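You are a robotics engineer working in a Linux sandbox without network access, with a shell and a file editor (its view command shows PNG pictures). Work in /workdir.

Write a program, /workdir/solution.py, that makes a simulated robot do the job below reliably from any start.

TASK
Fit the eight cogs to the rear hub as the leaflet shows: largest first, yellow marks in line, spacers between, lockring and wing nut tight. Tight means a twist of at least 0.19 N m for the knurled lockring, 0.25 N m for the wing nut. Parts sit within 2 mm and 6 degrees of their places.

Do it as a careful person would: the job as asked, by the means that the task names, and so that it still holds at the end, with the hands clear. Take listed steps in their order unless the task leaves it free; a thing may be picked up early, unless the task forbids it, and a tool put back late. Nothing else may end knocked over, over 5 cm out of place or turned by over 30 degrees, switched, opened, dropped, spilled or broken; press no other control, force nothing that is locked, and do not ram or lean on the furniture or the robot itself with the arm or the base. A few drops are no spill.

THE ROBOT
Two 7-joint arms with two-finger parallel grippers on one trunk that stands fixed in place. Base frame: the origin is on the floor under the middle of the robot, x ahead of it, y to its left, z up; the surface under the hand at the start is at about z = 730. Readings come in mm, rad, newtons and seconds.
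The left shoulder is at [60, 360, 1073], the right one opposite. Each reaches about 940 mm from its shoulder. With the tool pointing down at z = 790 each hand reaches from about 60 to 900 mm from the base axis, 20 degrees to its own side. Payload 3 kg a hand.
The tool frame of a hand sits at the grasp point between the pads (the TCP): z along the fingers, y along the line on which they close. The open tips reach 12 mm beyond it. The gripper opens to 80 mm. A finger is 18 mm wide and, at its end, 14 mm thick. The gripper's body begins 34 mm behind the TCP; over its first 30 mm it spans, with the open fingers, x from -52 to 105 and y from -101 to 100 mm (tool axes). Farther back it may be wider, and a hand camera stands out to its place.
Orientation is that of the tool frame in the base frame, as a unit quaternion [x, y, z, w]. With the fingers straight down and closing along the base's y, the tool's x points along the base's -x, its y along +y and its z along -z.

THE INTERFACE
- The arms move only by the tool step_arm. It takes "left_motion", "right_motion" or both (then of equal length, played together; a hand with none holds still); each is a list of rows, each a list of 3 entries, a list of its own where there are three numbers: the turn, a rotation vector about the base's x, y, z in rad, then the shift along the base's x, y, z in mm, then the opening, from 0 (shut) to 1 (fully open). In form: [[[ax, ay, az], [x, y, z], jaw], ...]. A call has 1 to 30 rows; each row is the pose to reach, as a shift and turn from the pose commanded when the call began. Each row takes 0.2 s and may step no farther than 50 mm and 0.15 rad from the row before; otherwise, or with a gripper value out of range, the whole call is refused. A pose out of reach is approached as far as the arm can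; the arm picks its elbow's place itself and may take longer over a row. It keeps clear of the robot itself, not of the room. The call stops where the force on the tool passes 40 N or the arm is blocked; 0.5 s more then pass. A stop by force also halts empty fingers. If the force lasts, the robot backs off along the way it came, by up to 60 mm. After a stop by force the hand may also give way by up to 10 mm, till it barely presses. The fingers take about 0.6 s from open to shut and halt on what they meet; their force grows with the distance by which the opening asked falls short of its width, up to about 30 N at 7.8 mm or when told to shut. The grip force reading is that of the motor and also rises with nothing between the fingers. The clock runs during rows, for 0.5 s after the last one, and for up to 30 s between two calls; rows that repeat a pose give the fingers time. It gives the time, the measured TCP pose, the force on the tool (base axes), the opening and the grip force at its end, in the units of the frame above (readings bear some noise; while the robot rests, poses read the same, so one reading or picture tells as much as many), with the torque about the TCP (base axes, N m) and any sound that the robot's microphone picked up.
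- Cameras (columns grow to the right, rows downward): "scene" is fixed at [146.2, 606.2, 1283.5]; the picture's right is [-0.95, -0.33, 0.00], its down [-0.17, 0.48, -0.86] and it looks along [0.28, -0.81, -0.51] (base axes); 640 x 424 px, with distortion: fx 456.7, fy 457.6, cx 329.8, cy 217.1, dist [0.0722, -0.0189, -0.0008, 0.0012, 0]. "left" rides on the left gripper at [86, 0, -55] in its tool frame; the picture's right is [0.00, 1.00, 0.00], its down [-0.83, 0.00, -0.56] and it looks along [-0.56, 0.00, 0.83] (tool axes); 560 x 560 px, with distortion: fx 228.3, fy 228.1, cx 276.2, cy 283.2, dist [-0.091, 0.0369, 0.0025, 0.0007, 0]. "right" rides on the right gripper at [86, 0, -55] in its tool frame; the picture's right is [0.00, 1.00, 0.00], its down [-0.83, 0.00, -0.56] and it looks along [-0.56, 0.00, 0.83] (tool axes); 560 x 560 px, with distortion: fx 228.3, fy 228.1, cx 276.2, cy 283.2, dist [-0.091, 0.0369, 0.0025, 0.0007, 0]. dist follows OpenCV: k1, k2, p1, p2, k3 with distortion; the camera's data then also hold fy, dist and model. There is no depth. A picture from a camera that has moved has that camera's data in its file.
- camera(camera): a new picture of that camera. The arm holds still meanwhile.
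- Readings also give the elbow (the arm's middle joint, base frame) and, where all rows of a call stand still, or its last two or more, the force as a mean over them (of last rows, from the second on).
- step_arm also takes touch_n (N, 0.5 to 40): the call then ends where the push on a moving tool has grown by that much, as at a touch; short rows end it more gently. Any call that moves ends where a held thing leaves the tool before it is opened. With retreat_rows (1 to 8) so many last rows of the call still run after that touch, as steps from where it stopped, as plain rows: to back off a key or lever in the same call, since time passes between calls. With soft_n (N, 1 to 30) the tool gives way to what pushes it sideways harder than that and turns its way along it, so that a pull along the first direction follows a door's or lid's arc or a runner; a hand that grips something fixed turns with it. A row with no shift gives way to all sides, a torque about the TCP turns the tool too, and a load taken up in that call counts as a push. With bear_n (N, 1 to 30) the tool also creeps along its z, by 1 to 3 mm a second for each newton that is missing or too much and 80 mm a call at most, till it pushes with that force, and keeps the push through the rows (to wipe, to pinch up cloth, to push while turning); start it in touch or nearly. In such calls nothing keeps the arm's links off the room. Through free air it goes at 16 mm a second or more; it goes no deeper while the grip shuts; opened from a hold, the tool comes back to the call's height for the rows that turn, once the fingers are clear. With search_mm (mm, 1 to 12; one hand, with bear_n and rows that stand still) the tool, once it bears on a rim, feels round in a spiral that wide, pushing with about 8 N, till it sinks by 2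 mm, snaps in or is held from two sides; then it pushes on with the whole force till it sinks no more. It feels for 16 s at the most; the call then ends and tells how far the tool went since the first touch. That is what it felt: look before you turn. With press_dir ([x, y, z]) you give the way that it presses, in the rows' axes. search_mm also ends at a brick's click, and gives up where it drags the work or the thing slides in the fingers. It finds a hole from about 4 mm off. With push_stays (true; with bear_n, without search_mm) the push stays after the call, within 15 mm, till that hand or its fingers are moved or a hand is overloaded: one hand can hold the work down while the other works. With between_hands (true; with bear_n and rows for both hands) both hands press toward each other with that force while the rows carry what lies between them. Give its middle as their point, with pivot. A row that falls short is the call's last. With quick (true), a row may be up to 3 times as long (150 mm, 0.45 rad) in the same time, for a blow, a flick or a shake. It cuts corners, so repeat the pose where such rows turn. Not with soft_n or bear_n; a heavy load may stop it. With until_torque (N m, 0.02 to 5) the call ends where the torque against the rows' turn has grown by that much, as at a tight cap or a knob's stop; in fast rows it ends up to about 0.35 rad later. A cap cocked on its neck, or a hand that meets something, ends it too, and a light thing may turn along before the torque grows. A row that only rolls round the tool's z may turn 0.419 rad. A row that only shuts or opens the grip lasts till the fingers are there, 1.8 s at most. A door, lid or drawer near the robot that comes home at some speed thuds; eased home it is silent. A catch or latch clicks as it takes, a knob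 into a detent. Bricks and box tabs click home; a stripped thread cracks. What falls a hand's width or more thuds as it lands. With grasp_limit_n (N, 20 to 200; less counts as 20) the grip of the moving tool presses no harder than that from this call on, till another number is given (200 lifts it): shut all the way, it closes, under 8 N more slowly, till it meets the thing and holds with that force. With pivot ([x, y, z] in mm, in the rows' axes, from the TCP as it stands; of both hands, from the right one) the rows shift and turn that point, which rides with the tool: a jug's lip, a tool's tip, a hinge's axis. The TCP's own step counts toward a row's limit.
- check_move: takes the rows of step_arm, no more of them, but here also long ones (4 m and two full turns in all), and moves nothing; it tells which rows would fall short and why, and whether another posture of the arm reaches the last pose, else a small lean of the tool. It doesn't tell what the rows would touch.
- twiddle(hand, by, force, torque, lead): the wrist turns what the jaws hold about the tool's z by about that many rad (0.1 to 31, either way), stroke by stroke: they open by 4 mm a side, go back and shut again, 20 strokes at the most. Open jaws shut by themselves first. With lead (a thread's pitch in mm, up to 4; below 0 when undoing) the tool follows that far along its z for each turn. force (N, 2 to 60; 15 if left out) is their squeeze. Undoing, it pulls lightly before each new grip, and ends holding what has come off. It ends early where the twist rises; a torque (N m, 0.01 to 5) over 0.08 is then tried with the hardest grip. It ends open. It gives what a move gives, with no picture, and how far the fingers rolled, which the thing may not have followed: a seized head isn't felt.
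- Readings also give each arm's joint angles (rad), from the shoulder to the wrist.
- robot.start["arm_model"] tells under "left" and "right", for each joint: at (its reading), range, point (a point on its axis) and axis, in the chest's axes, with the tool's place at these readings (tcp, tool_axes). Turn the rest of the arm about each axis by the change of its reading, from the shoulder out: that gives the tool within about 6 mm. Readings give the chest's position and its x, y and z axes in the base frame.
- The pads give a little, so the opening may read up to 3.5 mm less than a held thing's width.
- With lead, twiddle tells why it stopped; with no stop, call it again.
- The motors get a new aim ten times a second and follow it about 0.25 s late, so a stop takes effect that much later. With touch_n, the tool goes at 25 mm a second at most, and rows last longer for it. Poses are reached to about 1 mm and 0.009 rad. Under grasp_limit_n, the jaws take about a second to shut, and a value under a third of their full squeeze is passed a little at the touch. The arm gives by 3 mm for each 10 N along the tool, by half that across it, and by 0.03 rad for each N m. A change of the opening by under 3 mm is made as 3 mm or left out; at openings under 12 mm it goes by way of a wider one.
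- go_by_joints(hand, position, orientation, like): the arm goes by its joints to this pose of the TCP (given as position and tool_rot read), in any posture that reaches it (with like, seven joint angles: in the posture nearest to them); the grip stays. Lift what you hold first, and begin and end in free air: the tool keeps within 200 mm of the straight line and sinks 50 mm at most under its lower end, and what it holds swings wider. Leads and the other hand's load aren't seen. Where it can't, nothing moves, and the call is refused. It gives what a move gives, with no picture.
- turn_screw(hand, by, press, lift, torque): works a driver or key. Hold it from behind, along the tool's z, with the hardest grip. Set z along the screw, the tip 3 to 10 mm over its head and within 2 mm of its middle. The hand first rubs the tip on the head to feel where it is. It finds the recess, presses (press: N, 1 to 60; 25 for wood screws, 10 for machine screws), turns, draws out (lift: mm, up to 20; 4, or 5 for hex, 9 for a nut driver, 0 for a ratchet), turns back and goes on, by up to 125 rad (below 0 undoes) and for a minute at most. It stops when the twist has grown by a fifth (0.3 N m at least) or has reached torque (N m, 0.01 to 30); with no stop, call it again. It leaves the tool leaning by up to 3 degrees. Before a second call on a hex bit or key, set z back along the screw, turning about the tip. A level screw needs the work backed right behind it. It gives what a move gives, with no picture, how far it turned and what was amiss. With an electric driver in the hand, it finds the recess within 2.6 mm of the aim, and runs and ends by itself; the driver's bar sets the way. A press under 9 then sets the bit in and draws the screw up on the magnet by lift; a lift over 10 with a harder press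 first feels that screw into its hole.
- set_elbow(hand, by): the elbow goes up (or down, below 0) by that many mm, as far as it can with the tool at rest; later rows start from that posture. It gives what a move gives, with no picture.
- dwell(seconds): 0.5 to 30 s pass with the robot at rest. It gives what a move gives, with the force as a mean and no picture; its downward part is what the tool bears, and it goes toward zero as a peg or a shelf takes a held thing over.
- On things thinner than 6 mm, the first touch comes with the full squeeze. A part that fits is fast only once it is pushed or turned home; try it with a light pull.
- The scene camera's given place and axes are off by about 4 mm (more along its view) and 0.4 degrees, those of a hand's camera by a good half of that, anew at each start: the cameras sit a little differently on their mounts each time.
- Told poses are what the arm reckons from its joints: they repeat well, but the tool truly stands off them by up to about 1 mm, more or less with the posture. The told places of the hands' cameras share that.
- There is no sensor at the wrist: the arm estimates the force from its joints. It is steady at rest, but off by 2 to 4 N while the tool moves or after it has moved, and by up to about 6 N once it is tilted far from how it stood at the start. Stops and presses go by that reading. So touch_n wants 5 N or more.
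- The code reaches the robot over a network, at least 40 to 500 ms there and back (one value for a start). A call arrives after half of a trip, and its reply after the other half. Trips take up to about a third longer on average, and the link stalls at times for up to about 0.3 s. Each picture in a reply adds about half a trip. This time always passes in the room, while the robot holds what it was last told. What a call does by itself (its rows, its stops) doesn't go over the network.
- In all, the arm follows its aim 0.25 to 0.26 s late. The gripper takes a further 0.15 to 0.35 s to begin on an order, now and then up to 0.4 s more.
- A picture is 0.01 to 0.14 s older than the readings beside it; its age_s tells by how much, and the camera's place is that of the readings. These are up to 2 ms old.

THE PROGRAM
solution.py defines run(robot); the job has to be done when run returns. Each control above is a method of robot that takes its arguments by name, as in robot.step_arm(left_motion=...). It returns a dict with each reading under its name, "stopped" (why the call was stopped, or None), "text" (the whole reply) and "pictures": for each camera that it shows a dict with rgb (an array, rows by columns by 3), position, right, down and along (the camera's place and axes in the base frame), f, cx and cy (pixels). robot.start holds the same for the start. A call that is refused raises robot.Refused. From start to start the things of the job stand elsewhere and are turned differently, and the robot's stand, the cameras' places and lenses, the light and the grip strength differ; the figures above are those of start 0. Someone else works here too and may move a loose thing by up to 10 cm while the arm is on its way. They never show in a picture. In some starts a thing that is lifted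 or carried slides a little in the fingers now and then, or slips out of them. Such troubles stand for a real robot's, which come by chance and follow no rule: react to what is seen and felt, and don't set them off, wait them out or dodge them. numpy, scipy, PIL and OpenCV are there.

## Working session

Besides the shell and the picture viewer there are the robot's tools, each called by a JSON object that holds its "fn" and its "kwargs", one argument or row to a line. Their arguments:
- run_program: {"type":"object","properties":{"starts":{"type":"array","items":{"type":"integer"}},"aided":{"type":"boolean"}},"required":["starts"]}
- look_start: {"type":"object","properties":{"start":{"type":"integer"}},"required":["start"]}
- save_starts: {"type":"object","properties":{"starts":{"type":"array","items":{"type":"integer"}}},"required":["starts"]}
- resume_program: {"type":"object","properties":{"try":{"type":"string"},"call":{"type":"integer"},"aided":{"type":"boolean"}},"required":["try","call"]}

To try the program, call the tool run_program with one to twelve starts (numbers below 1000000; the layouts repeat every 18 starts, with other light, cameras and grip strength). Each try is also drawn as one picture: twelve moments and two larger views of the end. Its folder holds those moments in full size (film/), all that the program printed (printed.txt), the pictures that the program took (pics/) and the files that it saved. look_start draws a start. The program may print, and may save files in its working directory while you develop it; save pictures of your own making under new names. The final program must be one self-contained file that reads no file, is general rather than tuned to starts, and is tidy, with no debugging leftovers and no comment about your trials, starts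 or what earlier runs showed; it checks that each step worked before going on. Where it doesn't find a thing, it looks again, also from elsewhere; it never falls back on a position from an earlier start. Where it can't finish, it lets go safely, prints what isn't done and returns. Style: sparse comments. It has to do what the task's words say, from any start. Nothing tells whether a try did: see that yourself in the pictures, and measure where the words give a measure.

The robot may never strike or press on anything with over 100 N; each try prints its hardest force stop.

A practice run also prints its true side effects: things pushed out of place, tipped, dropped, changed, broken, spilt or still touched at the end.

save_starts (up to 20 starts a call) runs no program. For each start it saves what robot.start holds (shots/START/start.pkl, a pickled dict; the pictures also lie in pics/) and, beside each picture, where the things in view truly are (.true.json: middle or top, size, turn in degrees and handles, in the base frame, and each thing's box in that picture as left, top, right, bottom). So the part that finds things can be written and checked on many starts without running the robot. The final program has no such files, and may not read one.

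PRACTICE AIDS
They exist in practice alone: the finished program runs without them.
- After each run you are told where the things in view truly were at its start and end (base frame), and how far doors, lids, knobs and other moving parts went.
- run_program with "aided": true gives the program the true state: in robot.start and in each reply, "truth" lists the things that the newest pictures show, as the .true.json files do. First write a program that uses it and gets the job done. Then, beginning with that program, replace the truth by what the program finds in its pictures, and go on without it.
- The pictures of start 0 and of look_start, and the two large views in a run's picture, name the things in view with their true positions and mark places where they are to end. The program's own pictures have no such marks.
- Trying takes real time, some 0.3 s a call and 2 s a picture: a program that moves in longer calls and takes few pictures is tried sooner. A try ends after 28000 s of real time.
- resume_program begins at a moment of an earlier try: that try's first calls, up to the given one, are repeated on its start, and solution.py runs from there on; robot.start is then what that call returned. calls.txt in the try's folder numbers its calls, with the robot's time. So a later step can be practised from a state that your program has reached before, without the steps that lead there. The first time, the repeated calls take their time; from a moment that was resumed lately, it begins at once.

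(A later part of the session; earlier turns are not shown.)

{"fn": "run_program", "kwargs": {
  "starts": [0,1,2,3,5,6,7,8,9,11,13,16],
  "aided": true
}}

```text
start 0: the program ran to its end; ended at 761 s after 394 calls; force stops 1, the hardest at 40 N; side effects: none; picture: runs/044_start0/film.png
truly, at the start (base frame, mm): twenty-one tooth cog middle [445.0, 50.0, 762.0], turned -80.0 degrees; cog spacer middle [550.0, -290.0, 756.0], turned -90.0 degrees; nineteen tooth cog middle [340.0, 145.0, 762.0], turned -115.0 degrees; cog spacer middle [550.0, -370.0, 756.0], turned -90.0 degrees; seventeen tooth cog middle [560.0, 50.0, 762.0], turned -60.0 degrees; cog spacer middle [550.0, -450.0, 756.0], turned -90.0 degrees; sixteen tooth cog middle [560.0, 155.0, 762.0], turned -105.0 degrees; cog spacer middle [475.0, -330.0, 756.0], turned -90.0 degrees; fifteen tooth cog middle [332.0, 35.0, 762.0], turned -90.0 degrees; cog spacer middle [475.0, -410.0, 756.0], turned -90.0 degrees; fourteen tooth cog middle [445.0, 160.0, 762.0], turned -70.0 degrees; cog spacer middle [475.0, -490.0, 756.0], turned -90.0 degrees; thirteen tooth cog middle [560.0, -45.0, 762.0], turned -125.0 degrees; cog spacer middle [400.0, -290.0, 756.0], turned -90.0 degrees; twelve tooth cog middle [445.0, -53.0, 762.0], turned -75.0 degrees; axle sleeve middle [309.0, -126.0, 748.0], turned 16.0 degrees
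truly, at the end (base frame, mm): twenty-one tooth cog middle [480.0, -165.0, 835.0], turned -90.0 degrees; cog spacer middle [550.0, -290.0, 756.0], turned -90.0 degrees; nineteen tooth cog middle [340.0, 145.0, 762.0], turned -115.0 degrees; cog spacer middle [550.0, -370.0, 756.0], turned -90.0 degrees; seventeen tooth cog middle [560.0, 50.0, 762.0], turned -60.0 degrees; cog spacer middle [550.0, -450.0, 756.0], turned -90.0 degrees; sixteen tooth cog middle [560.0, 155.0, 762.0], turned -25.0 degrees; cog spacer middle [474.0, -332.0, 756.0], turned -90.0 degrees; fifteen tooth cog middle [332.0, 35.0, 762.0], turned -90.0 degrees; cog spacer middle [475.0, -410.0, 756.0], turned -90.0 degrees; fourteen tooth cog middle [469.0, -49.0, 759.0], turned -146.0 degrees; cog spacer middle [475.0, -490.0, 756.0], turned -90.0 degrees; thirteen tooth cog middle [516.0, -72.0, 740.0], turned 164.0 degrees; cog spacer middle [400.0, -290.0, 756.0], turned -90.0 degrees; twelve tooth cog middle [431.0, -62.0, 757.0], turned -56.0 degrees; axle sleeve middle [309.0, -126.0, 748.0], turned 16.0 degrees

start 1: the program ran to its end; ended at 769 s after 364 calls; force stops 0; side effects: none; picture: runs/044_start1/film.png
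truly, at the start (base frame, mm): twenty-one tooth cog middle [445.0, 150.0, 762.0], turned -80.0 degrees; cog spacer middle [550.0, -190.0, 756.0], turned -90.0 degrees; nineteen tooth cog middle [340.0, 245.0, 762.0], turned -115.0 degrees; cog spacer middle [550.0, -270.0, 756.0], turned -90.0 degrees; seventeen tooth cog middle [560.0, 150.0, 762.0], turned -60.0 degrees; cog spacer middle [550.0, -350.0, 756.0], turned -90.0 degrees; sixteen tooth cog middle [560.0, 255.0, 762.0], turned -105.0 degrees; cog spacer middle [475.0, -230.0, 756.0], turned -90.0 degrees; fifteen tooth cog middle [332.0, 135.0, 762.0], turned -90.0 degrees; cog spacer middle [475.0, -310.0, 756.0], turned -90.0 degrees; fourteen tooth cog middle [445.0, 260.0, 762.0], turned -70.0 degrees; cog spacer middle [475.0, -390.0, 756.0], turned -90.0 degrees; thirteen tooth cog middle [560.0, 55.0, 762.0], turned -125.0 degrees; cog spacer middle [400.0, -190.0, 756.0], turned -90.0 degrees; twelve tooth cog middle [445.0, 47.0, 762.0], turned -75.0 degrees; axle sleeve middle [371.0, 99.0, 748.0], turned 41.0 degrees
truly, at the end (base frame, mm): twenty-one tooth cog middle [480.0, -65.0, 835.0], turned -90.0 degrees; cog spacer middle [550.0, -190.0, 756.0], turned -90.0 degrees; nineteen tooth cog middle [340.0, 245.0, 762.0], turned -115.0 degrees; cog spacer middle [550.0, -270.0, 756.0], turned -90.0 degrees; seventeen tooth cog middle [560.0, 150.0, 762.0], turned -60.0 degrees; cog spacer middle [550.0, -350.0, 756.0], turned -90.0 degrees; sixteen tooth cog middle [560.0, 255.0, 762.0], turned -105.0 degrees; cog spacer middle [475.0, -232.0, 756.0], turned -90.0 degrees; fifteen tooth cog middle [497.0, 45.0, 744.0], turned 44.0 degrees; cog spacer middle [475.0, -310.0, 756.0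], turned -90.0 degrees; fourteen tooth cog middle [491.0, 6.0, 750.0], turned 66.0 degrees; cog spacer middle [475.0, -390.0, 756.0], turned -90.0 degrees; cog spacer middle [400.0, -190.0, 756.0], turned -90.0 degrees; twelve tooth cog middle [484.0, -6.0, 757.0], turned 71.0 degrees; axle sleeve middle [371.0, 99.0, 748.0], turned 41.0 degrees; axle washer middle [340.0, -125.0, 752.0], turned -90.0 degrees

start 2: the program ran to its end; ended at 761 s after 388 calls; force stops 0; side effects: none; picture: runs/044_start2/film.png
truly, at the start (base frame, mm): twenty-one tooth cog middle [445.0, 150.0, 762.0], turned -80.0 degrees; cog spacer middle [550.0, -190.0, 756.0], turned -90.0 degrees; nineteen tooth cog middle [340.0, 245.0, 762.0], turned -115.0 degrees; cog spacer middle [550.0, -270.0, 756.0], turned -90.0 degrees; seventeen tooth cog middle [560.0, 150.0, 762.0], turned -60.0 degrees; cog spacer middle [550.0, -350.0, 756.0], turned -90.0 degrees; sixteen tooth cog middle [560.0, 255.0, 762.0], turned -105.0 degrees; cog spacer middle [475.0, -230.0, 756.0], turned -90.0 degrees; fifteen tooth cog middle [332.0, 135.0, 762.0], turned -90.0 degrees; cog spacer middle [475.0, -310.0, 756.0], turned -90.0 degrees; fourteen tooth cog middle [445.0, 260.0, 762.0], turned -70.0 degrees; cog spacer middle [475.0, -390.0, 756.0], turned -90.0 degrees; thirteen tooth cog middle [560.0, 55.0, 762.0], turned -125.0 degrees; cog spacer middle [400.0, -190.0, 756.0], turned -90.0 degrees; twelve tooth cog middle [445.0, 47.0, 762.0], turned -75.0 degrees; axle sleeve middle [420.0, 200.0, 748.0], turned -85.0 degrees
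truly, at the end (base frame, mm): twenty-one tooth cog middle [480.0, -65.0, 835.0], turned -90.0 degrees; cog spacer middle [551.0, -192.0, 756.0], turned -90.0 degrees; nineteen tooth cog middle [340.0, 245.0, 762.0], turned -115.0 degrees; cog spacer middle [550.0, -270.0, 756.0], turned -90.0 degrees; seventeen tooth cog middle [560.0, 150.0, 762.0], turned -60.0 degrees; cog spacer middle [550.0, -350.0, 756.0], turned -90.0 degrees; sixteen tooth cog middle [561.0, 255.0, 762.0], turned 15.0 degrees; cog spacer middle [476.0, -231.0, 759.0], turned -90.0 degrees; fifteen tooth cog middle [331.0, 135.0, 762.0], turned -11.0 degrees; cog spacer middle [475.0, -310.0, 756.0], turned -90.0 degrees; fourteen tooth cog middle [445.0, 260.0, 762.0], turned -70.0 degrees; cog spacer middle [475.0, -390.0, 756.0], turned -90.0 degrees; thirteen tooth cog middle [560.0, 55.0, 762.0], turned -126.0 degrees; cog spacer middle [400.0, -190.0, 756.0], turned -90.0 degrees; twelve tooth cog middle [493.0, -242.0, 753.0], turned -124.0 degrees; axle sleeve middle [420.0, 200.0, 748.0], turned -85.0 degrees

start 3: the program ran to its end; ended at 763 s after 351 calls; force stops 0; side effects: wh cog14 is still touched; picture: runs/044_start3/film.png
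truly, at the start (base frame, mm): twenty-one tooth cog middle [495.0, 200.0, 762.0], turned -80.0 degrees; cog spacer middle [600.0, -140.0, 756.0], turned -90.0 degrees; nineteen tooth cog middle [390.0, 295.0, 762.0], turned -115.0 degrees; cog spacer middle [600.0, -220.0, 756.0], turned -90.0 degrees; seventeen tooth cog middle [610.0, 200.0, 762.0], turned -60.0 degrees; cog spacer middle [600.0, -300.0, 756.0], turned -90.0 degrees; sixteen tooth cog middle [610.0, 305.0, 762.0], turned -105.0 degrees; cog spacer middle [525.0, -180.0, 756.0], turned -90.0 degrees; fifteen tooth cog middle [382.0, 185.0, 762.0], turned -90.0 degrees; cog spacer middle [525.0, -260.0, 756.0], turned -90.0 degrees; fourteen tooth cog middle [495.0, 310.0, 762.0], turned -70.0 degrees; cog spacer middle [525.0, -340.0, 756.0], turned -90.0 degrees; thirteen tooth cog middle [610.0, 105.0, 762.0], turned -125.0 degrees; cog spacer middle [450.0, -140.0, 756.0], turned -90.0 degrees; twelve tooth cog middle [495.0, 97.0, 762.0], turned -75.0 degrees; axle sleeve middle [653.0, -27.0, 748.0], turned 110.0 degrees
truly, at the end (base frame, mm): twenty-one tooth cog middle [530.0, -15.0, 835.0], turned -90.0 degrees; cog spacer middle [600.0, -140.0, 756.0], turned -90.0 degrees; nineteen tooth cog middle [390.0, 295.0, 762.0], turned -115.0 degrees; cog spacer middle [600.0, -220.0, 756.0], turned -90.0 degrees; seventeen tooth cog middle [609.0, 200.0, 762.0], turned -60.0 degrees; cog spacer middle [600.0, -300.0, 756.0], turned -90.0 degrees; sixteen tooth cog middle [610.0, 298.0, 763.0], turned -143.0 degrees; cog spacer middle [525.0, -182.0, 756.0], turned -90.0 degrees; fifteen tooth cog middle [542.0, 58.0, 750.0], turned 91.0 degrees; cog spacer middle [525.0, -260.0, 756.0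], turned -90.0 degrees; fourteen tooth cog middle [493.0, 161.0, 937.0], turned -80.0 degrees; cog spacer middle [525.0, -340.0, 756.0], turned -90.0 degrees; thirteen tooth cog middle [610.0, 105.0, 762.0], turned -125.0 degrees; cog spacer middle [450.0, -140.0, 756.0], turned -90.0 degrees; twelve tooth cog middle [495.0, 97.0, 762.0], turned -75.0 degrees; axle sleeve middle [654.0, -28.0, 748.0], turned 110.0 degrees

start 5: the program ran to its end; ended at 760 s after 399 calls; force stops 0; side effects: none; picture: runs/044_start5/film.png
truly, at the start (base frame, mm): twenty-one tooth cog middle [445.0, 50.0, 762.0], turned -80.0 degrees; cog spacer middle [550.0, -290.0, 756.0], turned -90.0 degrees; nineteen tooth cog middle [340.0, 145.0, 762.0], turned -115.0 degrees; cog spacer middle [550.0, -370.0, 756.0], turned -90.0 degrees; seventeen tooth cog middle [560.0, 50.0, 762.0], turned -60.0 degrees; cog spacer middle [550.0, -450.0, 756.0], turned -90.0 degrees; sixteen tooth cog middle [560.0, 155.0, 762.0], turned -105.0 degrees; cog spacer middle [475.0, -330.0, 756.0], turned -90.0 degrees; fifteen tooth cog middle [332.0, 35.0, 762.0], turned -90.0 degrees; cog spacer middle [475.0, -410.0, 756.0], turned -90.0 degrees; fourteen tooth cog middle [445.0, 160.0, 762.0], turned -70.0 degrees; cog spacer middle [475.0, -490.0, 756.0], turned -90.0 degrees; thirteen tooth cog middle [560.0, -45.0, 762.0], turned -125.0 degrees; cog spacer middle [400.0, -290.0, 756.0], turned -90.0 degrees; twelve tooth cog middle [445.0, -53.0, 762.0], turned -75.0 degrees; axle sleeve middle [578.0, -242.0, 748.0], turned 41.0 degrees
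truly, at the end (base frame, mm): twenty-one tooth cog middle [480.0, -165.0, 835.0], turned -90.0 degrees; cog spacer middle [550.0, -290.0, 756.0], turned -90.0 degrees; nineteen tooth cog middle [340.0, 145.0, 762.0], turned -115.0 degrees; cog spacer middle [550.0, -370.0, 756.0], turned -90.0 degrees; seventeen tooth cog middle [560.0, 50.0, 762.0], turned -60.0 degrees; cog spacer middle [550.0, -450.0, 756.0], turned -90.0 degrees; sixteen tooth cog middle [532.0, -74.0, 756.0], turned -74.0 degrees; cog spacer middle [474.0, -332.0, 756.0], turned -90.0 degrees; fifteen tooth cog middle [509.0, -107.0, 754.0], turned 106.0 degrees; cog spacer middle [475.0, -410.0, 756.0], turned -90.0 degrees; fourteen tooth cog middle [479.0, -60.0, 756.0], turned -92.0 degrees; cog spacer middle [475.0, -490.0, 756.0], turned -90.0 degrees; thirteen tooth cog middle [560.0, -45.0, 762.0], turned -125.0 degrees; cog spacer middle [400.0, -290.0, 756.0], turned -90.0 degrees; twelve tooth cog middle [444.0, -52.0, 762.0], turned -76.0 degrees; axle washer middle [340.0, -225.0, 752.0], turned -90.0 degrees

start 6: the program ran to its end; ended at 768 s after 408 calls; force stops 0; side effects: none; picture: runs/044_start6/film.png
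truly, at the start (base frame, mm): twenty-one tooth cog middle [545.0, 100.0, 762.0], turned -80.0 degrees; cog spacer middle [650.0, -240.0, 756.0], turned -90.0 degrees; nineteen tooth cog middle [440.0, 195.0, 762.0], turned -115.0 degrees; cog spacer middle [650.0, -320.0, 756.0], turned -90.0 degrees; seventeen tooth cog middle [660.0, 100.0, 762.0], turned -60.0 degrees; cog spacer middle [650.0, -400.0, 756.0], turned -90.0 degrees; sixteen tooth cog middle [660.0, 205.0, 762.0], turned -105.0 degrees; cog spacer middle [575.0, -280.0, 756.0], turned -90.0 degrees; fifteen tooth cog middle [432.0, 85.0, 762.0], turned -90.0 degrees; cog spacer middle [575.0, -360.0, 756.0], turned -90.0 degrees; fourteen tooth cog middle [545.0, 210.0, 762.0], turned -70.0 degrees; cog spacer middle [575.0, -440.0, 756.0], turned -90.0 degrees; thirteen tooth cog middle [660.0, 5.0, 762.0], turned -125.0 degrees; cog spacer middle [500.0, -240.0, 756.0], turned -90.0 degrees; twelve tooth cog middle [545.0, -3.0, 762.0], turned -75.0 degrees; axle sleeve middle [695.0, -82.0, 748.0], turned -22.0 degrees
truly, at the end (base frame, mm): twenty-one tooth cog middle [580.0, -115.0, 835.0], turned -90.0 degrees; cog spacer middle [650.0, -240.0, 756.0], turned -90.0 degrees; nineteen tooth cog middle [440.0, 195.0, 762.0], turned -115.0 degrees; cog spacer middle [650.0, -320.0, 756.0], turned -90.0 degrees; seventeen tooth cog middle [660.0, 100.0, 762.0], turned -60.0 degrees; cog spacer middle [650.0, -400.0, 756.0], turned -90.0 degrees; sixteen tooth cog middle [617.0, -51.0, 750.0], turned 31.0 degrees; cog spacer middle [575.0, -282.0, 756.0], turned -90.0 degrees; fifteen tooth cog middle [581.0, -204.0, 747.0], turned -89.0 degrees; cog spacer middle [575.0, -360.0, 756.0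], turned -90.0 degrees; fourteen tooth cog middle [545.0, 210.0, 762.0], turned -70.0 degrees; cog spacer middle [575.0, -440.0, 756.0], turned -90.0 degrees; thirteen tooth cog middle [660.0, 5.0, 762.0], turned -125.0 degrees; cog spacer middle [500.0, -240.0, 756.0], turned -90.0 degrees; twelve tooth cog middle [653.0, -137.0, 740.0], turned -157.0 degrees; axle sleeve middle [695.0, -82.0, 748.0], turned -22.0 degrees

start 7: the program ran to its end; ended at 762 s after 442 calls; force stops 0; side effects: none; picture: runs/044_start7/film.png
truly, at the start (base frame, mm): twenty-one tooth cog middle [545.0, 200.0, 762.0], turned -80.0 degrees; cog spacer middle [650.0, -140.0, 756.0], turned -90.0 degrees; nineteen tooth cog middle [440.0, 295.0, 762.0], turned -115.0 degrees; cog spacer middle [650.0, -220.0, 756.0], turned -90.0 degrees; seventeen tooth cog middle [660.0, 200.0, 762.0], turned -60.0 degrees; cog spacer middle [650.0, -300.0, 756.0], turned -90.0 degrees; sixteen tooth cog middle [660.0, 305.0, 762.0], turned -105.0 degrees; cog spacer middle [575.0, -180.0, 756.0], turned -90.0 degrees; fifteen tooth cog middle [432.0, 185.0, 762.0], turned -90.0 degrees; cog spacer middle [575.0, -260.0, 756.0], turned -90.0 degrees; fourteen tooth cog middle [545.0, 310.0, 762.0], turned -70.0 degrees; cog spacer middle [575.0, -340.0, 756.0], turned -90.0 degrees; thirteen tooth cog middle [660.0, 105.0, 762.0], turned -125.0 degrees; cog spacer middle [500.0, -140.0, 756.0], turned -90.0 degrees; twelve tooth cog middle [545.0, 97.0, 762.0], turned -75.0 degrees; axle sleeve middle [658.0, -40.0, 748.0], turned -79.0 degrees
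truly, at the end (base frame, mm): twenty-one tooth cog middle [580.0, -15.0, 835.0], turned -90.0 degrees; cog spacer middle [650.0, -140.0, 756.0], turned -90.0 degrees; nineteen tooth cog middle [440.0, 295.0, 762.0], turned -115.0 degrees; cog spacer middle [650.0, -220.0, 756.0], turned -90.0 degrees; seventeen tooth cog middle [613.0, 65.0, 749.0], turned 89.0 degrees; cog spacer middle [650.0, -300.0, 756.0], turned -90.0 degrees; sixteen tooth cog middle [661.0, 305.0, 762.0], turned -105.0 degrees; cog spacer middle [575.0, -182.0, 756.0], turned -90.0 degrees; fifteen tooth cog middle [432.0, 185.0, 762.0], turned -90.0 degrees; cog spacer middle [575.0, -260.0, 756.0], turned -90.0 degrees; fourteen tooth cog middle [592.0, 83.0, 748.0], turned 63.0 degrees; cog spacer middle [575.0, -340.0, 756.0], turned -90.0 degrees; thirteen tooth cog middle [658.0, 99.0, 762.0], turned 115.0 degrees; cog spacer middle [500.0, -140.0, 756.0], turned -90.0 degrees; twelve tooth cog middle [613.0, 75.0, 748.0], turned 43.0 degrees; axle sleeve middle [658.0, -40.0, 748.0], turned -79.0 degrees

start 8: the program ran to its end; ended at 701 s after 405 calls; force stops 0; side effects: none; picture: runs/044_start8/film.png
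truly, at the start (base frame, mm): twenty-one tooth cog middle [445.0, 150.0, 762.0], turned -80.0 degrees; cog spacer middle [550.0, -190.0, 756.0], turned -90.0 degrees; nineteen tooth cog middle [340.0, 245.0, 762.0], turned -115.0 degrees; cog spacer middle [550.0, -270.0, 756.0], turned -90.0 degrees; seventeen tooth cog middle [560.0, 150.0, 762.0], turned -60.0 degrees; cog spacer middle [550.0, -350.0, 756.0], turned -90.0 degrees; sixteen tooth cog middle [560.0, 255.0, 762.0], turned -105.0 degrees; cog spacer middle [475.0, -230.0, 756.0], turned -90.0 degrees; fifteen tooth cog middle [332.0, 135.0, 762.0], turned -90.0 degrees; cog spacer middle [475.0, -310.0, 756.0], turned -90.0 degrees; fourteen tooth cog middle [445.0, 260.0, 762.0], turned -70.0 degrees; cog spacer middle [475.0, -390.0, 756.0], turned -90.0 degrees; thirteen tooth cog middle [560.0, 55.0, 762.0], turned -125.0 degrees; cog spacer middle [400.0, -190.0, 756.0], turned -90.0 degrees; twelve tooth cog middle [445.0, 47.0, 762.0], turned -75.0 degrees; axle sleeve middle [491.0, 113.0, 748.0], turned -179.0 degrees
truly, at the end (base frame, mm): twenty-one tooth cog middle [480.0, -65.0, 835.0], turned -90.0 degrees; cog spacer middle [550.0, -190.0, 756.0], turned -90.0 degrees; nineteen tooth cog middle [340.0, 245.0, 762.0], turned -115.0 degrees; cog spacer middle [550.0, -270.0, 756.0], turned -90.0 degrees; seventeen tooth cog middle [508.0, 36.0, 740.0], turned -90.0 degrees; cog spacer middle [550.0, -350.0, 756.0], turned -90.0 degrees; sixteen tooth cog middle [560.0, 255.0, 762.0], turned -105.0 degrees; cog spacer middle [475.0, -232.0, 756.0], turned -90.0 degrees; fifteen tooth cog middle [332.0, 135.0, 762.0], turned -90.0 degrees; cog spacer middle [475.0, -310.0,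 756.0], turned -90.0 degrees; fourteen tooth cog middle [448.0, 254.0, 762.0], turned 130.0 degrees; cog spacer middle [475.0, -390.0, 756.0], turned -90.0 degrees; thirteen tooth cog middle [479.0, -234.0, 759.0], turned -90.0 degrees; cog spacer middle [400.0, -190.0, 756.0], turned -90.0 degrees; twelve tooth cog middle [536.0, -108.0, 749.0], turned -42.0 degrees; axle sleeve middle [491.0, 113.0, 748.0], turned -179.0 degrees

start 9: the program ran to its end; ended at 761 s after 373 calls; force stops 0; side effects: none; picture: runs/044_start9/film.png
truly, at the start (base frame, mm): twenty-one tooth cog middle [445.0, 150.0, 762.0], turned -80.0 degrees; cog spacer middle [550.0, -190.0, 756.0], turned -90.0 degrees; nineteen tooth cog middle [340.0, 245.0, 762.0], turned -115.0 degrees; cog spacer middle [550.0, -270.0, 756.0], turned -90.0 degrees; seventeen tooth cog middle [560.0, 150.0, 762.0], turned -60.0 degrees; cog spacer middle [550.0, -350.0, 756.0], turned -90.0 degrees; sixteen tooth cog middle [560.0, 255.0, 762.0], turned -105.0 degrees; cog spacer middle [475.0, -230.0, 756.0], turned -90.0 degrees; fifteen tooth cog middle [332.0, 135.0, 762.0], turned -90.0 degrees; cog spacer middle [475.0, -310.0, 756.0], turned -90.0 degrees; fourteen tooth cog middle [445.0, 260.0, 762.0], turned -70.0 degrees; cog spacer middle [475.0, -390.0, 756.0], turned -90.0 degrees; thirteen tooth cog middle [560.0, 55.0, 762.0], turned -125.0 degrees; cog spacer middle [400.0, -190.0, 756.0], turned -90.0 degrees; twelve tooth cog middle [445.0, 47.0, 762.0], turned -75.0 degrees; axle sleeve middle [318.0, -201.0, 748.0], turned 1.0 degrees
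truly, at the end (base frame, mm): twenty-one tooth cog middle [480.0, -65.0, 835.0], turned -90.0 degrees; cog spacer middle [550.0, -190.0, 756.0], turned -90.0 degrees; nineteen tooth cog middle [340.0, 245.0, 762.0], turned -115.0 degrees; cog spacer middle [550.0, -270.0, 756.0], turned -90.0 degrees; seventeen tooth cog middle [559.0, 150.0, 762.0], turned -61.0 degrees; cog spacer middle [550.0, -350.0, 756.0], turned -90.0 degrees; sixteen tooth cog middle [560.0, 254.0, 762.0], turned -41.0 degrees; cog spacer middle [475.0, -232.0, 756.0], turned -90.0 degrees; fifteen tooth cog middle [413.0, 27.0, 753.0], turned 94.0 degrees; cog spacer middle [475.0, -310.0, 756.0], turned -90.0 degrees; fourteen tooth cog middle [445.0, 260.0, 762.0], turned -70.0 degrees; cog spacer middle [475.0, -390.0, 756.0], turned -90.0 degrees; cog spacer middle [400.0, -190.0, 756.0], turned -90.0 degrees; twelve tooth cog middle [478.0, -242.0, 759.0], turned -29.0 degrees; axle sleeve middle [318.0, -201.0, 748.0], turned 1.0 degrees; axle washer middle [340.0, -125.0, 752.0], turned -90.0 degrees

start 11: the program ran to its end; ended at 760 s after 409 calls; force stops 0; side effects: none; picture: runs/044_start11/film.png
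truly, at the start (base frame, mm): twenty-one tooth cog middle [445.0, 150.0, 762.0], turned -80.0 degrees; cog spacer middle [550.0, -190.0, 756.0], turned -90.0 degrees; nineteen tooth cog middle [340.0, 245.0, 762.0], turned -115.0 degrees; cog spacer middle [550.0, -270.0, 756.0], turned -90.0 degrees; seventeen tooth cog middle [560.0, 150.0, 762.0], turned -60.0 degrees; cog spacer middle [550.0, -350.0, 756.0], turned -90.0 degrees; sixteen tooth cog middle [560.0, 255.0, 762.0], turned -105.0 degrees; cog spacer middle [475.0, -230.0, 756.0], turned -90.0 degrees; fifteen tooth cog middle [332.0, 135.0, 762.0], turned -90.0 degrees; cog spacer middle [475.0, -310.0, 756.0], turned -90.0 degrees; fourteen tooth cog middle [445.0, 260.0, 762.0], turned -70.0 degrees; cog spacer middle [475.0, -390.0, 756.0], turned -90.0 degrees; thirteen tooth cog middle [560.0, 55.0, 762.0], turned -125.0 degrees; cog spacer middle [400.0, -190.0, 756.0], turned -90.0 degrees; twelve tooth cog middle [445.0, 47.0, 762.0], turned -75.0 degrees; axle sleeve middle [485.0, 240.0, 748.0], turned -100.0 degrees
truly, at the end (base frame, mm): twenty-one tooth cog middle [480.0, -65.0, 835.0], turned -90.0 degrees; cog spacer middle [550.0, -190.0, 756.0], turned -90.0 degrees; nineteen tooth cog middle [340.0, 245.0, 762.0], turned -115.0 degrees; cog spacer middle [550.0, -270.0, 756.0], turned -90.0 degrees; seventeen tooth cog middle [560.0, 150.0, 762.0], turned -60.0 degrees; cog spacer middle [550.0, -350.0, 756.0], turned -90.0 degrees; sixteen tooth cog middle [542.0, 33.0, 756.0], turned -133.0 degrees; cog spacer middle [475.0, -232.0, 756.0], turned -90.0 degrees; fifteen tooth cog middle [332.0, 135.0, 762.0], turned -90.0 degrees; cog spacer middle [475.0, -310.0,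 756.0], turned -90.0 degrees; fourteen tooth cog middle [445.0, 260.0, 762.0], turned -70.0 degrees; thirteen tooth cog middle [477.0, 11.0, 749.0], turned -91.0 degrees; cog spacer middle [400.0, -190.0, 756.0], turned -90.0 degrees; twelve tooth cog middle [428.0, -13.0, 749.0], turned 169.0 degrees; axle sleeve middle [485.0, 240.0, 748.0], turned -100.0 degrees; axle washer middle [340.0, -125.0, 752.0], turned -90.0 degrees

start 13: the program ran to its end; ended at 766 s after 367 calls; force stops 1, the hardest at 40 N; side effects: none; picture: runs/044_start13/film.png
truly, at the start (base frame, mm): twenty-one tooth cog middle [445.0, 150.0, 762.0], turned -80.0 degrees; cog spacer middle [550.0, -190.0, 756.0], turned -90.0 degrees; nineteen tooth cog middle [340.0, 245.0, 762.0], turned -115.0 degrees; cog spacer middle [550.0, -270.0, 756.0], turned -90.0 degrees; seventeen tooth cog middle [560.0, 150.0, 762.0], turned -60.0 degrees; cog spacer middle [550.0, -350.0, 756.0], turned -90.0 degrees; sixteen tooth cog middle [560.0, 255.0, 762.0], turned -105.0 degrees; cog spacer middle [475.0, -230.0, 756.0], turned -90.0 degrees; fifteen tooth cog middle [332.0, 135.0, 762.0], turned -90.0 degrees; cog spacer middle [475.0, -310.0, 756.0], turned -90.0 degrees; fourteen tooth cog middle [445.0, 260.0, 762.0], turned -70.0 degrees; cog spacer middle [475.0, -390.0, 756.0], turned -90.0 degrees; thirteen tooth cog middle [560.0, 55.0, 762.0], turned -125.0 degrees; cog spacer middle [400.0, -190.0, 756.0], turned -90.0 degrees; twelve tooth cog middle [445.0, 47.0, 762.0], turned -75.0 degrees; axle sleeve middle [383.0, -237.0, 748.0], turned -109.0 degrees
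truly, at the end (base frame, mm): twenty-one tooth cog middle [479.0, -65.0, 835.0], turned -89.0 degrees; cog spacer middle [550.0, -190.0, 756.0], turned -90.0 degrees; nineteen tooth cog middle [340.0, 245.0, 762.0], turned -115.0 degrees; cog spacer middle [550.0, -270.0, 756.0], turned -90.0 degrees; seventeen tooth cog middle [574.0, -84.0, 740.0], turned -97.0 degrees; cog spacer middle [550.0, -350.0, 756.0], turned -90.0 degrees; sixteen tooth cog middle [560.0, 255.0, 762.0], turned -105.0 degrees; cog spacer middle [475.0, -232.0, 756.0], turned -90.0 degrees; fifteen tooth cog middle [332.0, 135.0, 762.0], turned -90.0 degrees; cog spacer middle [475.0, -310.0, 756.0], turned -90.0 degrees; fourteen tooth cog middle [558.0, -31.0, 741.0], turned -93.0 degrees; cog spacer middle [475.0, -390.0, 756.0], turned -90.0 degrees; thirteen tooth cog middle [560.0, 55.0, 762.0], turned -125.0 degrees; cog spacer middle [400.0, -190.0, 756.0], turned -90.0 degrees; twelve tooth cog middle [609.0, -25.0, 741.0], turned 153.0 degrees; axle sleeve middle [383.0, -237.0, 748.0], turned -109.0 degrees

start 16: the program ran to its end; ended at 762 s after 361 calls; force stops 0; side effects: none; picture: runs/044_start16/film.png
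truly, at the start (base frame, mm): twenty-one tooth cog middle [545.0, 150.0, 762.0], turned -80.0 degrees; cog spacer middle [650.0, -190.0, 756.0], turned -90.0 degrees; nineteen tooth cog middle [440.0, 245.0, 762.0], turned -115.0 degrees; cog spacer middle [650.0, -270.0, 756.0], turned -90.0 degrees; seventeen tooth cog middle [660.0, 150.0, 762.0], turned -60.0 degrees; cog spacer middle [650.0, -350.0, 756.0], turned -90.0 degrees; sixteen tooth cog middle [660.0, 255.0, 762.0], turned -105.0 degrees; cog spacer middle [575.0, -230.0, 756.0], turned -90.0 degrees; fifteen tooth cog middle [432.0, 135.0, 762.0], turned -90.0 degrees; cog spacer middle [575.0, -310.0, 756.0], turned -90.0 degrees; fourteen tooth cog middle [545.0, 260.0, 762.0], turned -70.0 degrees; cog spacer middle [575.0, -390.0, 756.0], turned -90.0 degrees; thirteen tooth cog middle [660.0, 55.0, 762.0], turned -125.0 degrees; cog spacer middle [500.0, -190.0, 756.0], turned -90.0 degrees; twelve tooth cog middle [545.0, 47.0, 762.0], turned -75.0 degrees; axle sleeve middle [542.0, 93.0, 748.0], turned -55.0 degrees
truly, at the end (base frame, mm): twenty-one tooth cog middle [580.0, -65.0, 835.0], turned -90.0 degrees; cog spacer middle [650.0, -190.0, 756.0], turned -90.0 degrees; nineteen tooth cog middle [440.0, 245.0, 762.0], turned -115.0 degrees; cog spacer middle [650.0, -270.0, 756.0], turned -90.0 degrees; seventeen tooth cog middle [660.0, 150.0, 762.0], turned -60.0 degrees; cog spacer middle [650.0, -350.0, 756.0], turned -90.0 degrees; sixteen tooth cog middle [660.0, 255.0, 762.0], turned -105.0 degrees; cog spacer middle [574.0, -232.0, 756.0], turned -90.0 degrees; fifteen tooth cog middle [572.0, 38.0, 756.0], turned 136.0 degrees; cog spacer middle [575.0, -310.0, 756.0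], turned -90.0 degrees; fourteen tooth cog middle [545.0, 260.0, 762.0], turned -70.0 degrees; cog spacer middle [575.0, -390.0, 756.0], turned -90.0 degrees; thirteen tooth cog middle [660.0, 55.0, 762.0], turned -125.0 degrees; cog spacer middle [500.0, -190.0, 756.0], turned -90.0 degrees; twelve tooth cog middle [634.0, -13.0, 749.0], turned -6.0 degrees; axle sleeve middle [542.0, 93.0, 748.0], turned -55.0 degrees
```

```bash
cd /workdir; dev/ct 044
```

```text
-- 044_start0#46 FORCE;
  #79 14T from 115 lies [([2.0, -115.0], 757, 35)];#166 LOST;
  #182 16T from 70 lies [([-17.0, -124.0], 752, 158)];OK;
  #223 16T from 138 lies [([-70.0, -119.0], 764, 179)];OK;#280 did not close on it;#296 did not close on it;#308 did not close on it;#321 did not close on it;#333 did not close on it;#345 did not close on it;#349 GAVE UP the 12T kept failing;
  #380 13T from 69 lies [([-38.0, -92.0], 740, 180)];
-- 044_start1
  #80 14T from 70 lies [([-13.0, -69.0], 750, 159)];#165 LOST;
  #181 15T from 69 lies [([-16.0, -109.0], 753, 155)];#266 LOST;
  #282 12T from 39 lies [([-5.0, -60.0], 757, 163)];
-- 044_start11
  #81 13T from 72 lies [([5.0, -73.0], 759, 11)];OK;
  #119 13T from 73 lies [([3.0, -74.0], 759, 11)];#220 LOST;
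  #236 12T from 38 lies [([-21.0, -135.0], 740, 180)];OK;
  #279 12T from 66 lies [([47.0, -51.0], 750, 24)];#311 met something beside it;#318 met something beside it;#327 met something beside it;#336 met something beside it;#340 GAVE UP the 12T kept failing;
  #358 16T from 69 lies [([-4.0, -127.0], 753, 157)];OK;
  #398 16T from 113 lies [([-62.0, -98.0], 756, 151)];
-- 044_start13
  #79 17T from 142 lies [([-43.0, -136.0], 756, 28)];OK;
  #105 17T from 70 lies [([-94.0, 19.0], 740, 180)];
  #137 14T from 202 lies [([18.0, -204.0], 757, 35)];OK;
  #164 14T from 46 lies [([-60.0, -16.0], 755, 148)];notheld;#211 not in hand;#216 FORCE;#216 the arm was held up;#223 the arm was held up;#301 LOST;
  #318 12T from 29 lies [([-130.0, -37.0], 741, 173)];#349 met something beside it;
-- 044_start16
  #81 12T from 69 lies [([-50.0, -46.0], 750, 157)];#170 LOST;
  #186 16T from 158 lies [([-22.0, -157.0], 740, 0)];OK;
  #211 16T from 168 lies [([-74.0, -151.0], 764, 1)];OK;
  #254 15T from 70 lies [([-13.0, -74.0], 752, 158)];OK;
  #296 15T from 70 lies [([8.0, -103.0], 756, 30)];
-- 044_start2
  #79 15T from 158 lies [([69.0, -136.0], 755, 29)];OK;
  #105 15T from 70 lies [([-68.0, 94.0], 753, 156)];OK;
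  #167 12T from 69 lies [([-84.0, 52.0], 740, 180)];#202 slipped out of the fingers;#234 slipped out of the fingers;OK;
  #282 16T from 82 lies [([8.0, -82.0], 760, 10)];OK;
  #320 16T from 123 lies [([-28.0, -150.0], 740, 0)];OK;#359 slipped out of the fingers;OK;
-- 044_start3
  #80 15T from 70 lies [([-12.0, -72.0], 750, 162)];#165 LOST;
  #181 16T from 188 lies [([-35.0, -188.0], 755, 27)];OK;
  #208 16T from 70 lies [([-102.0, -25.0], 740, 180)];OK;
  #272 14T from 138 lies [([4.0, -134.0], 756, 32)];OK;
  #313 14T from 70 lies [([-58.0, -48.0], 750, 160)];OK;
-- 044_start5
  #79 14T from 104 lies [([-0.0, -106.0], 756, 34)];#165 LOST;
  #181 16T from 207 lies [([-42.0, -198.0], 758, 32)];OK;
  #208 16T from 133 lies [([-49.0, -94.0], 756, 29)];#296 LOST;
  #312 15T from 70 lies [([-29.0, -57.0], 754, 178)];#397 LOST;
-- 044_start6
  #79 15T from 83 lies [([5.0, -82.0], 760, 12)];#115 slipped out of the fingers;OK;
  #179 12T from 49 lies [([-47.0, 0.0], 758, 133)];#225 slipped out of the fingers;#322 LOST;
  #338 16T from 70 lies [([-37.0, -64.0], 750, 162)];
-- 044_start7
  #78 16T from 222 lies [([-30.0, -218.0], 756, 29)];OK;
  #105 16T from 178 lies [([-72.0, -161.0], 764, 1)];OK;
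  #147 13T from 74 lies [([3.0, -73.0], 759, 10)];OK;
  #185 13T from 96 lies [([-29.0, -92.0], 740, 0)];OK;
  #246 17T from 69 lies [([-28.0, -83.0], 748, 166)];#288 met something beside it;
  #305 12T from 67 lies [([-32.0, -71.0], 753, 165)];#394 LOST;
  #410 14T from 70 lies [([-11.0, -98.0], 748, 165)];
-- 044_start8
  #81 13T from 75 lies [([1.0, -73.0], 759, 10)];OK;
  #119 13T from 70 lies [([-32.0, -130.0], 740, 0)];OK;
  #181 17T from 105 lies [([-26.0, -102.0], 740, 0)];
  #216 12T from 36 lies [([-56.0, 43.0], 749, 22)];#314 LOST;
  #330 14T from 205 lies [([9.0, -212.0], 756, 33)];OK;
  #357 14T from 83 lies [([-39.0, -75.0], 750, 16)];OK;
-- 044_start9
  #81 12T from 70 lies [([-93.0, 72.0], 740, 180)];#116 slipped out of the fingers;OK;
  #176 16T from 184 lies [([-31.0, -181.0], 753, 23)];OK;
  #203 16T from 185 lies [([-67.0, -180.0], 761, 28)];OK;
  #248 15T from 133 lies [([50.0, -120.0], 757, 34)];OK;
  #290 15T from 76 lies [([67.0, -92.0], 753, 154)];
```

```bash
cd /workdir; ls src dev; wc -l src/*; cat dev/build.sh; cp -r src /tmp/src_v2; ls /tmp/src_v2
```

```text
dev:
base.py
build.sh
bundle.py
cam.py
ct
drops.py
ev
exp1.py
exp2.py
exp3.py
exp4.py
exp5.py
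exp6.py
exp7.py
exp8.py
fit.py
foot.pkl
kin.py
lg
load.py
mk
mont.py
nt
p.py
plan_0.py
plan_a.py
plan_c.py
plan_l.py
plan_n.py
pnp.py
pr
sm
strokes.py
survey.py
unused.py

src:
a_head.py
b_vision.py
c_parts.py
d_arm.py
e_plan.py
f_job.py
z_log.py
   87 src/a_head.py
  267 src/b_vision.py
  427 src/c_parts.py
  173 src/d_arm.py
  101 src/e_plan.py
  559 src/f_job.py
  109 src/z_log.py
 1723 total
#!/bin/bash
# build.sh [clean | expfile]
cd /workdir
cat src/[a-y]_*.py > /tmp/sol.py
if [ "$1" != clean ]; then
python3 - "$1" <<'P'
import sys
z=open('/workdir/src/z_log.py').read()
if sys.argv[1]: z=z.replace('#EXP',open(sys.argv[1]).read())
open('/tmp/sol.py','a').write(z)
P
fi
python3 -m py_compile /tmp/sol.py && cp /tmp/sol.py solution.py && wc -l solution.py
a_head.py
b_vision.py
c_parts.py
d_arm.py
e_plan.py
f_job.py
z_log.py
```

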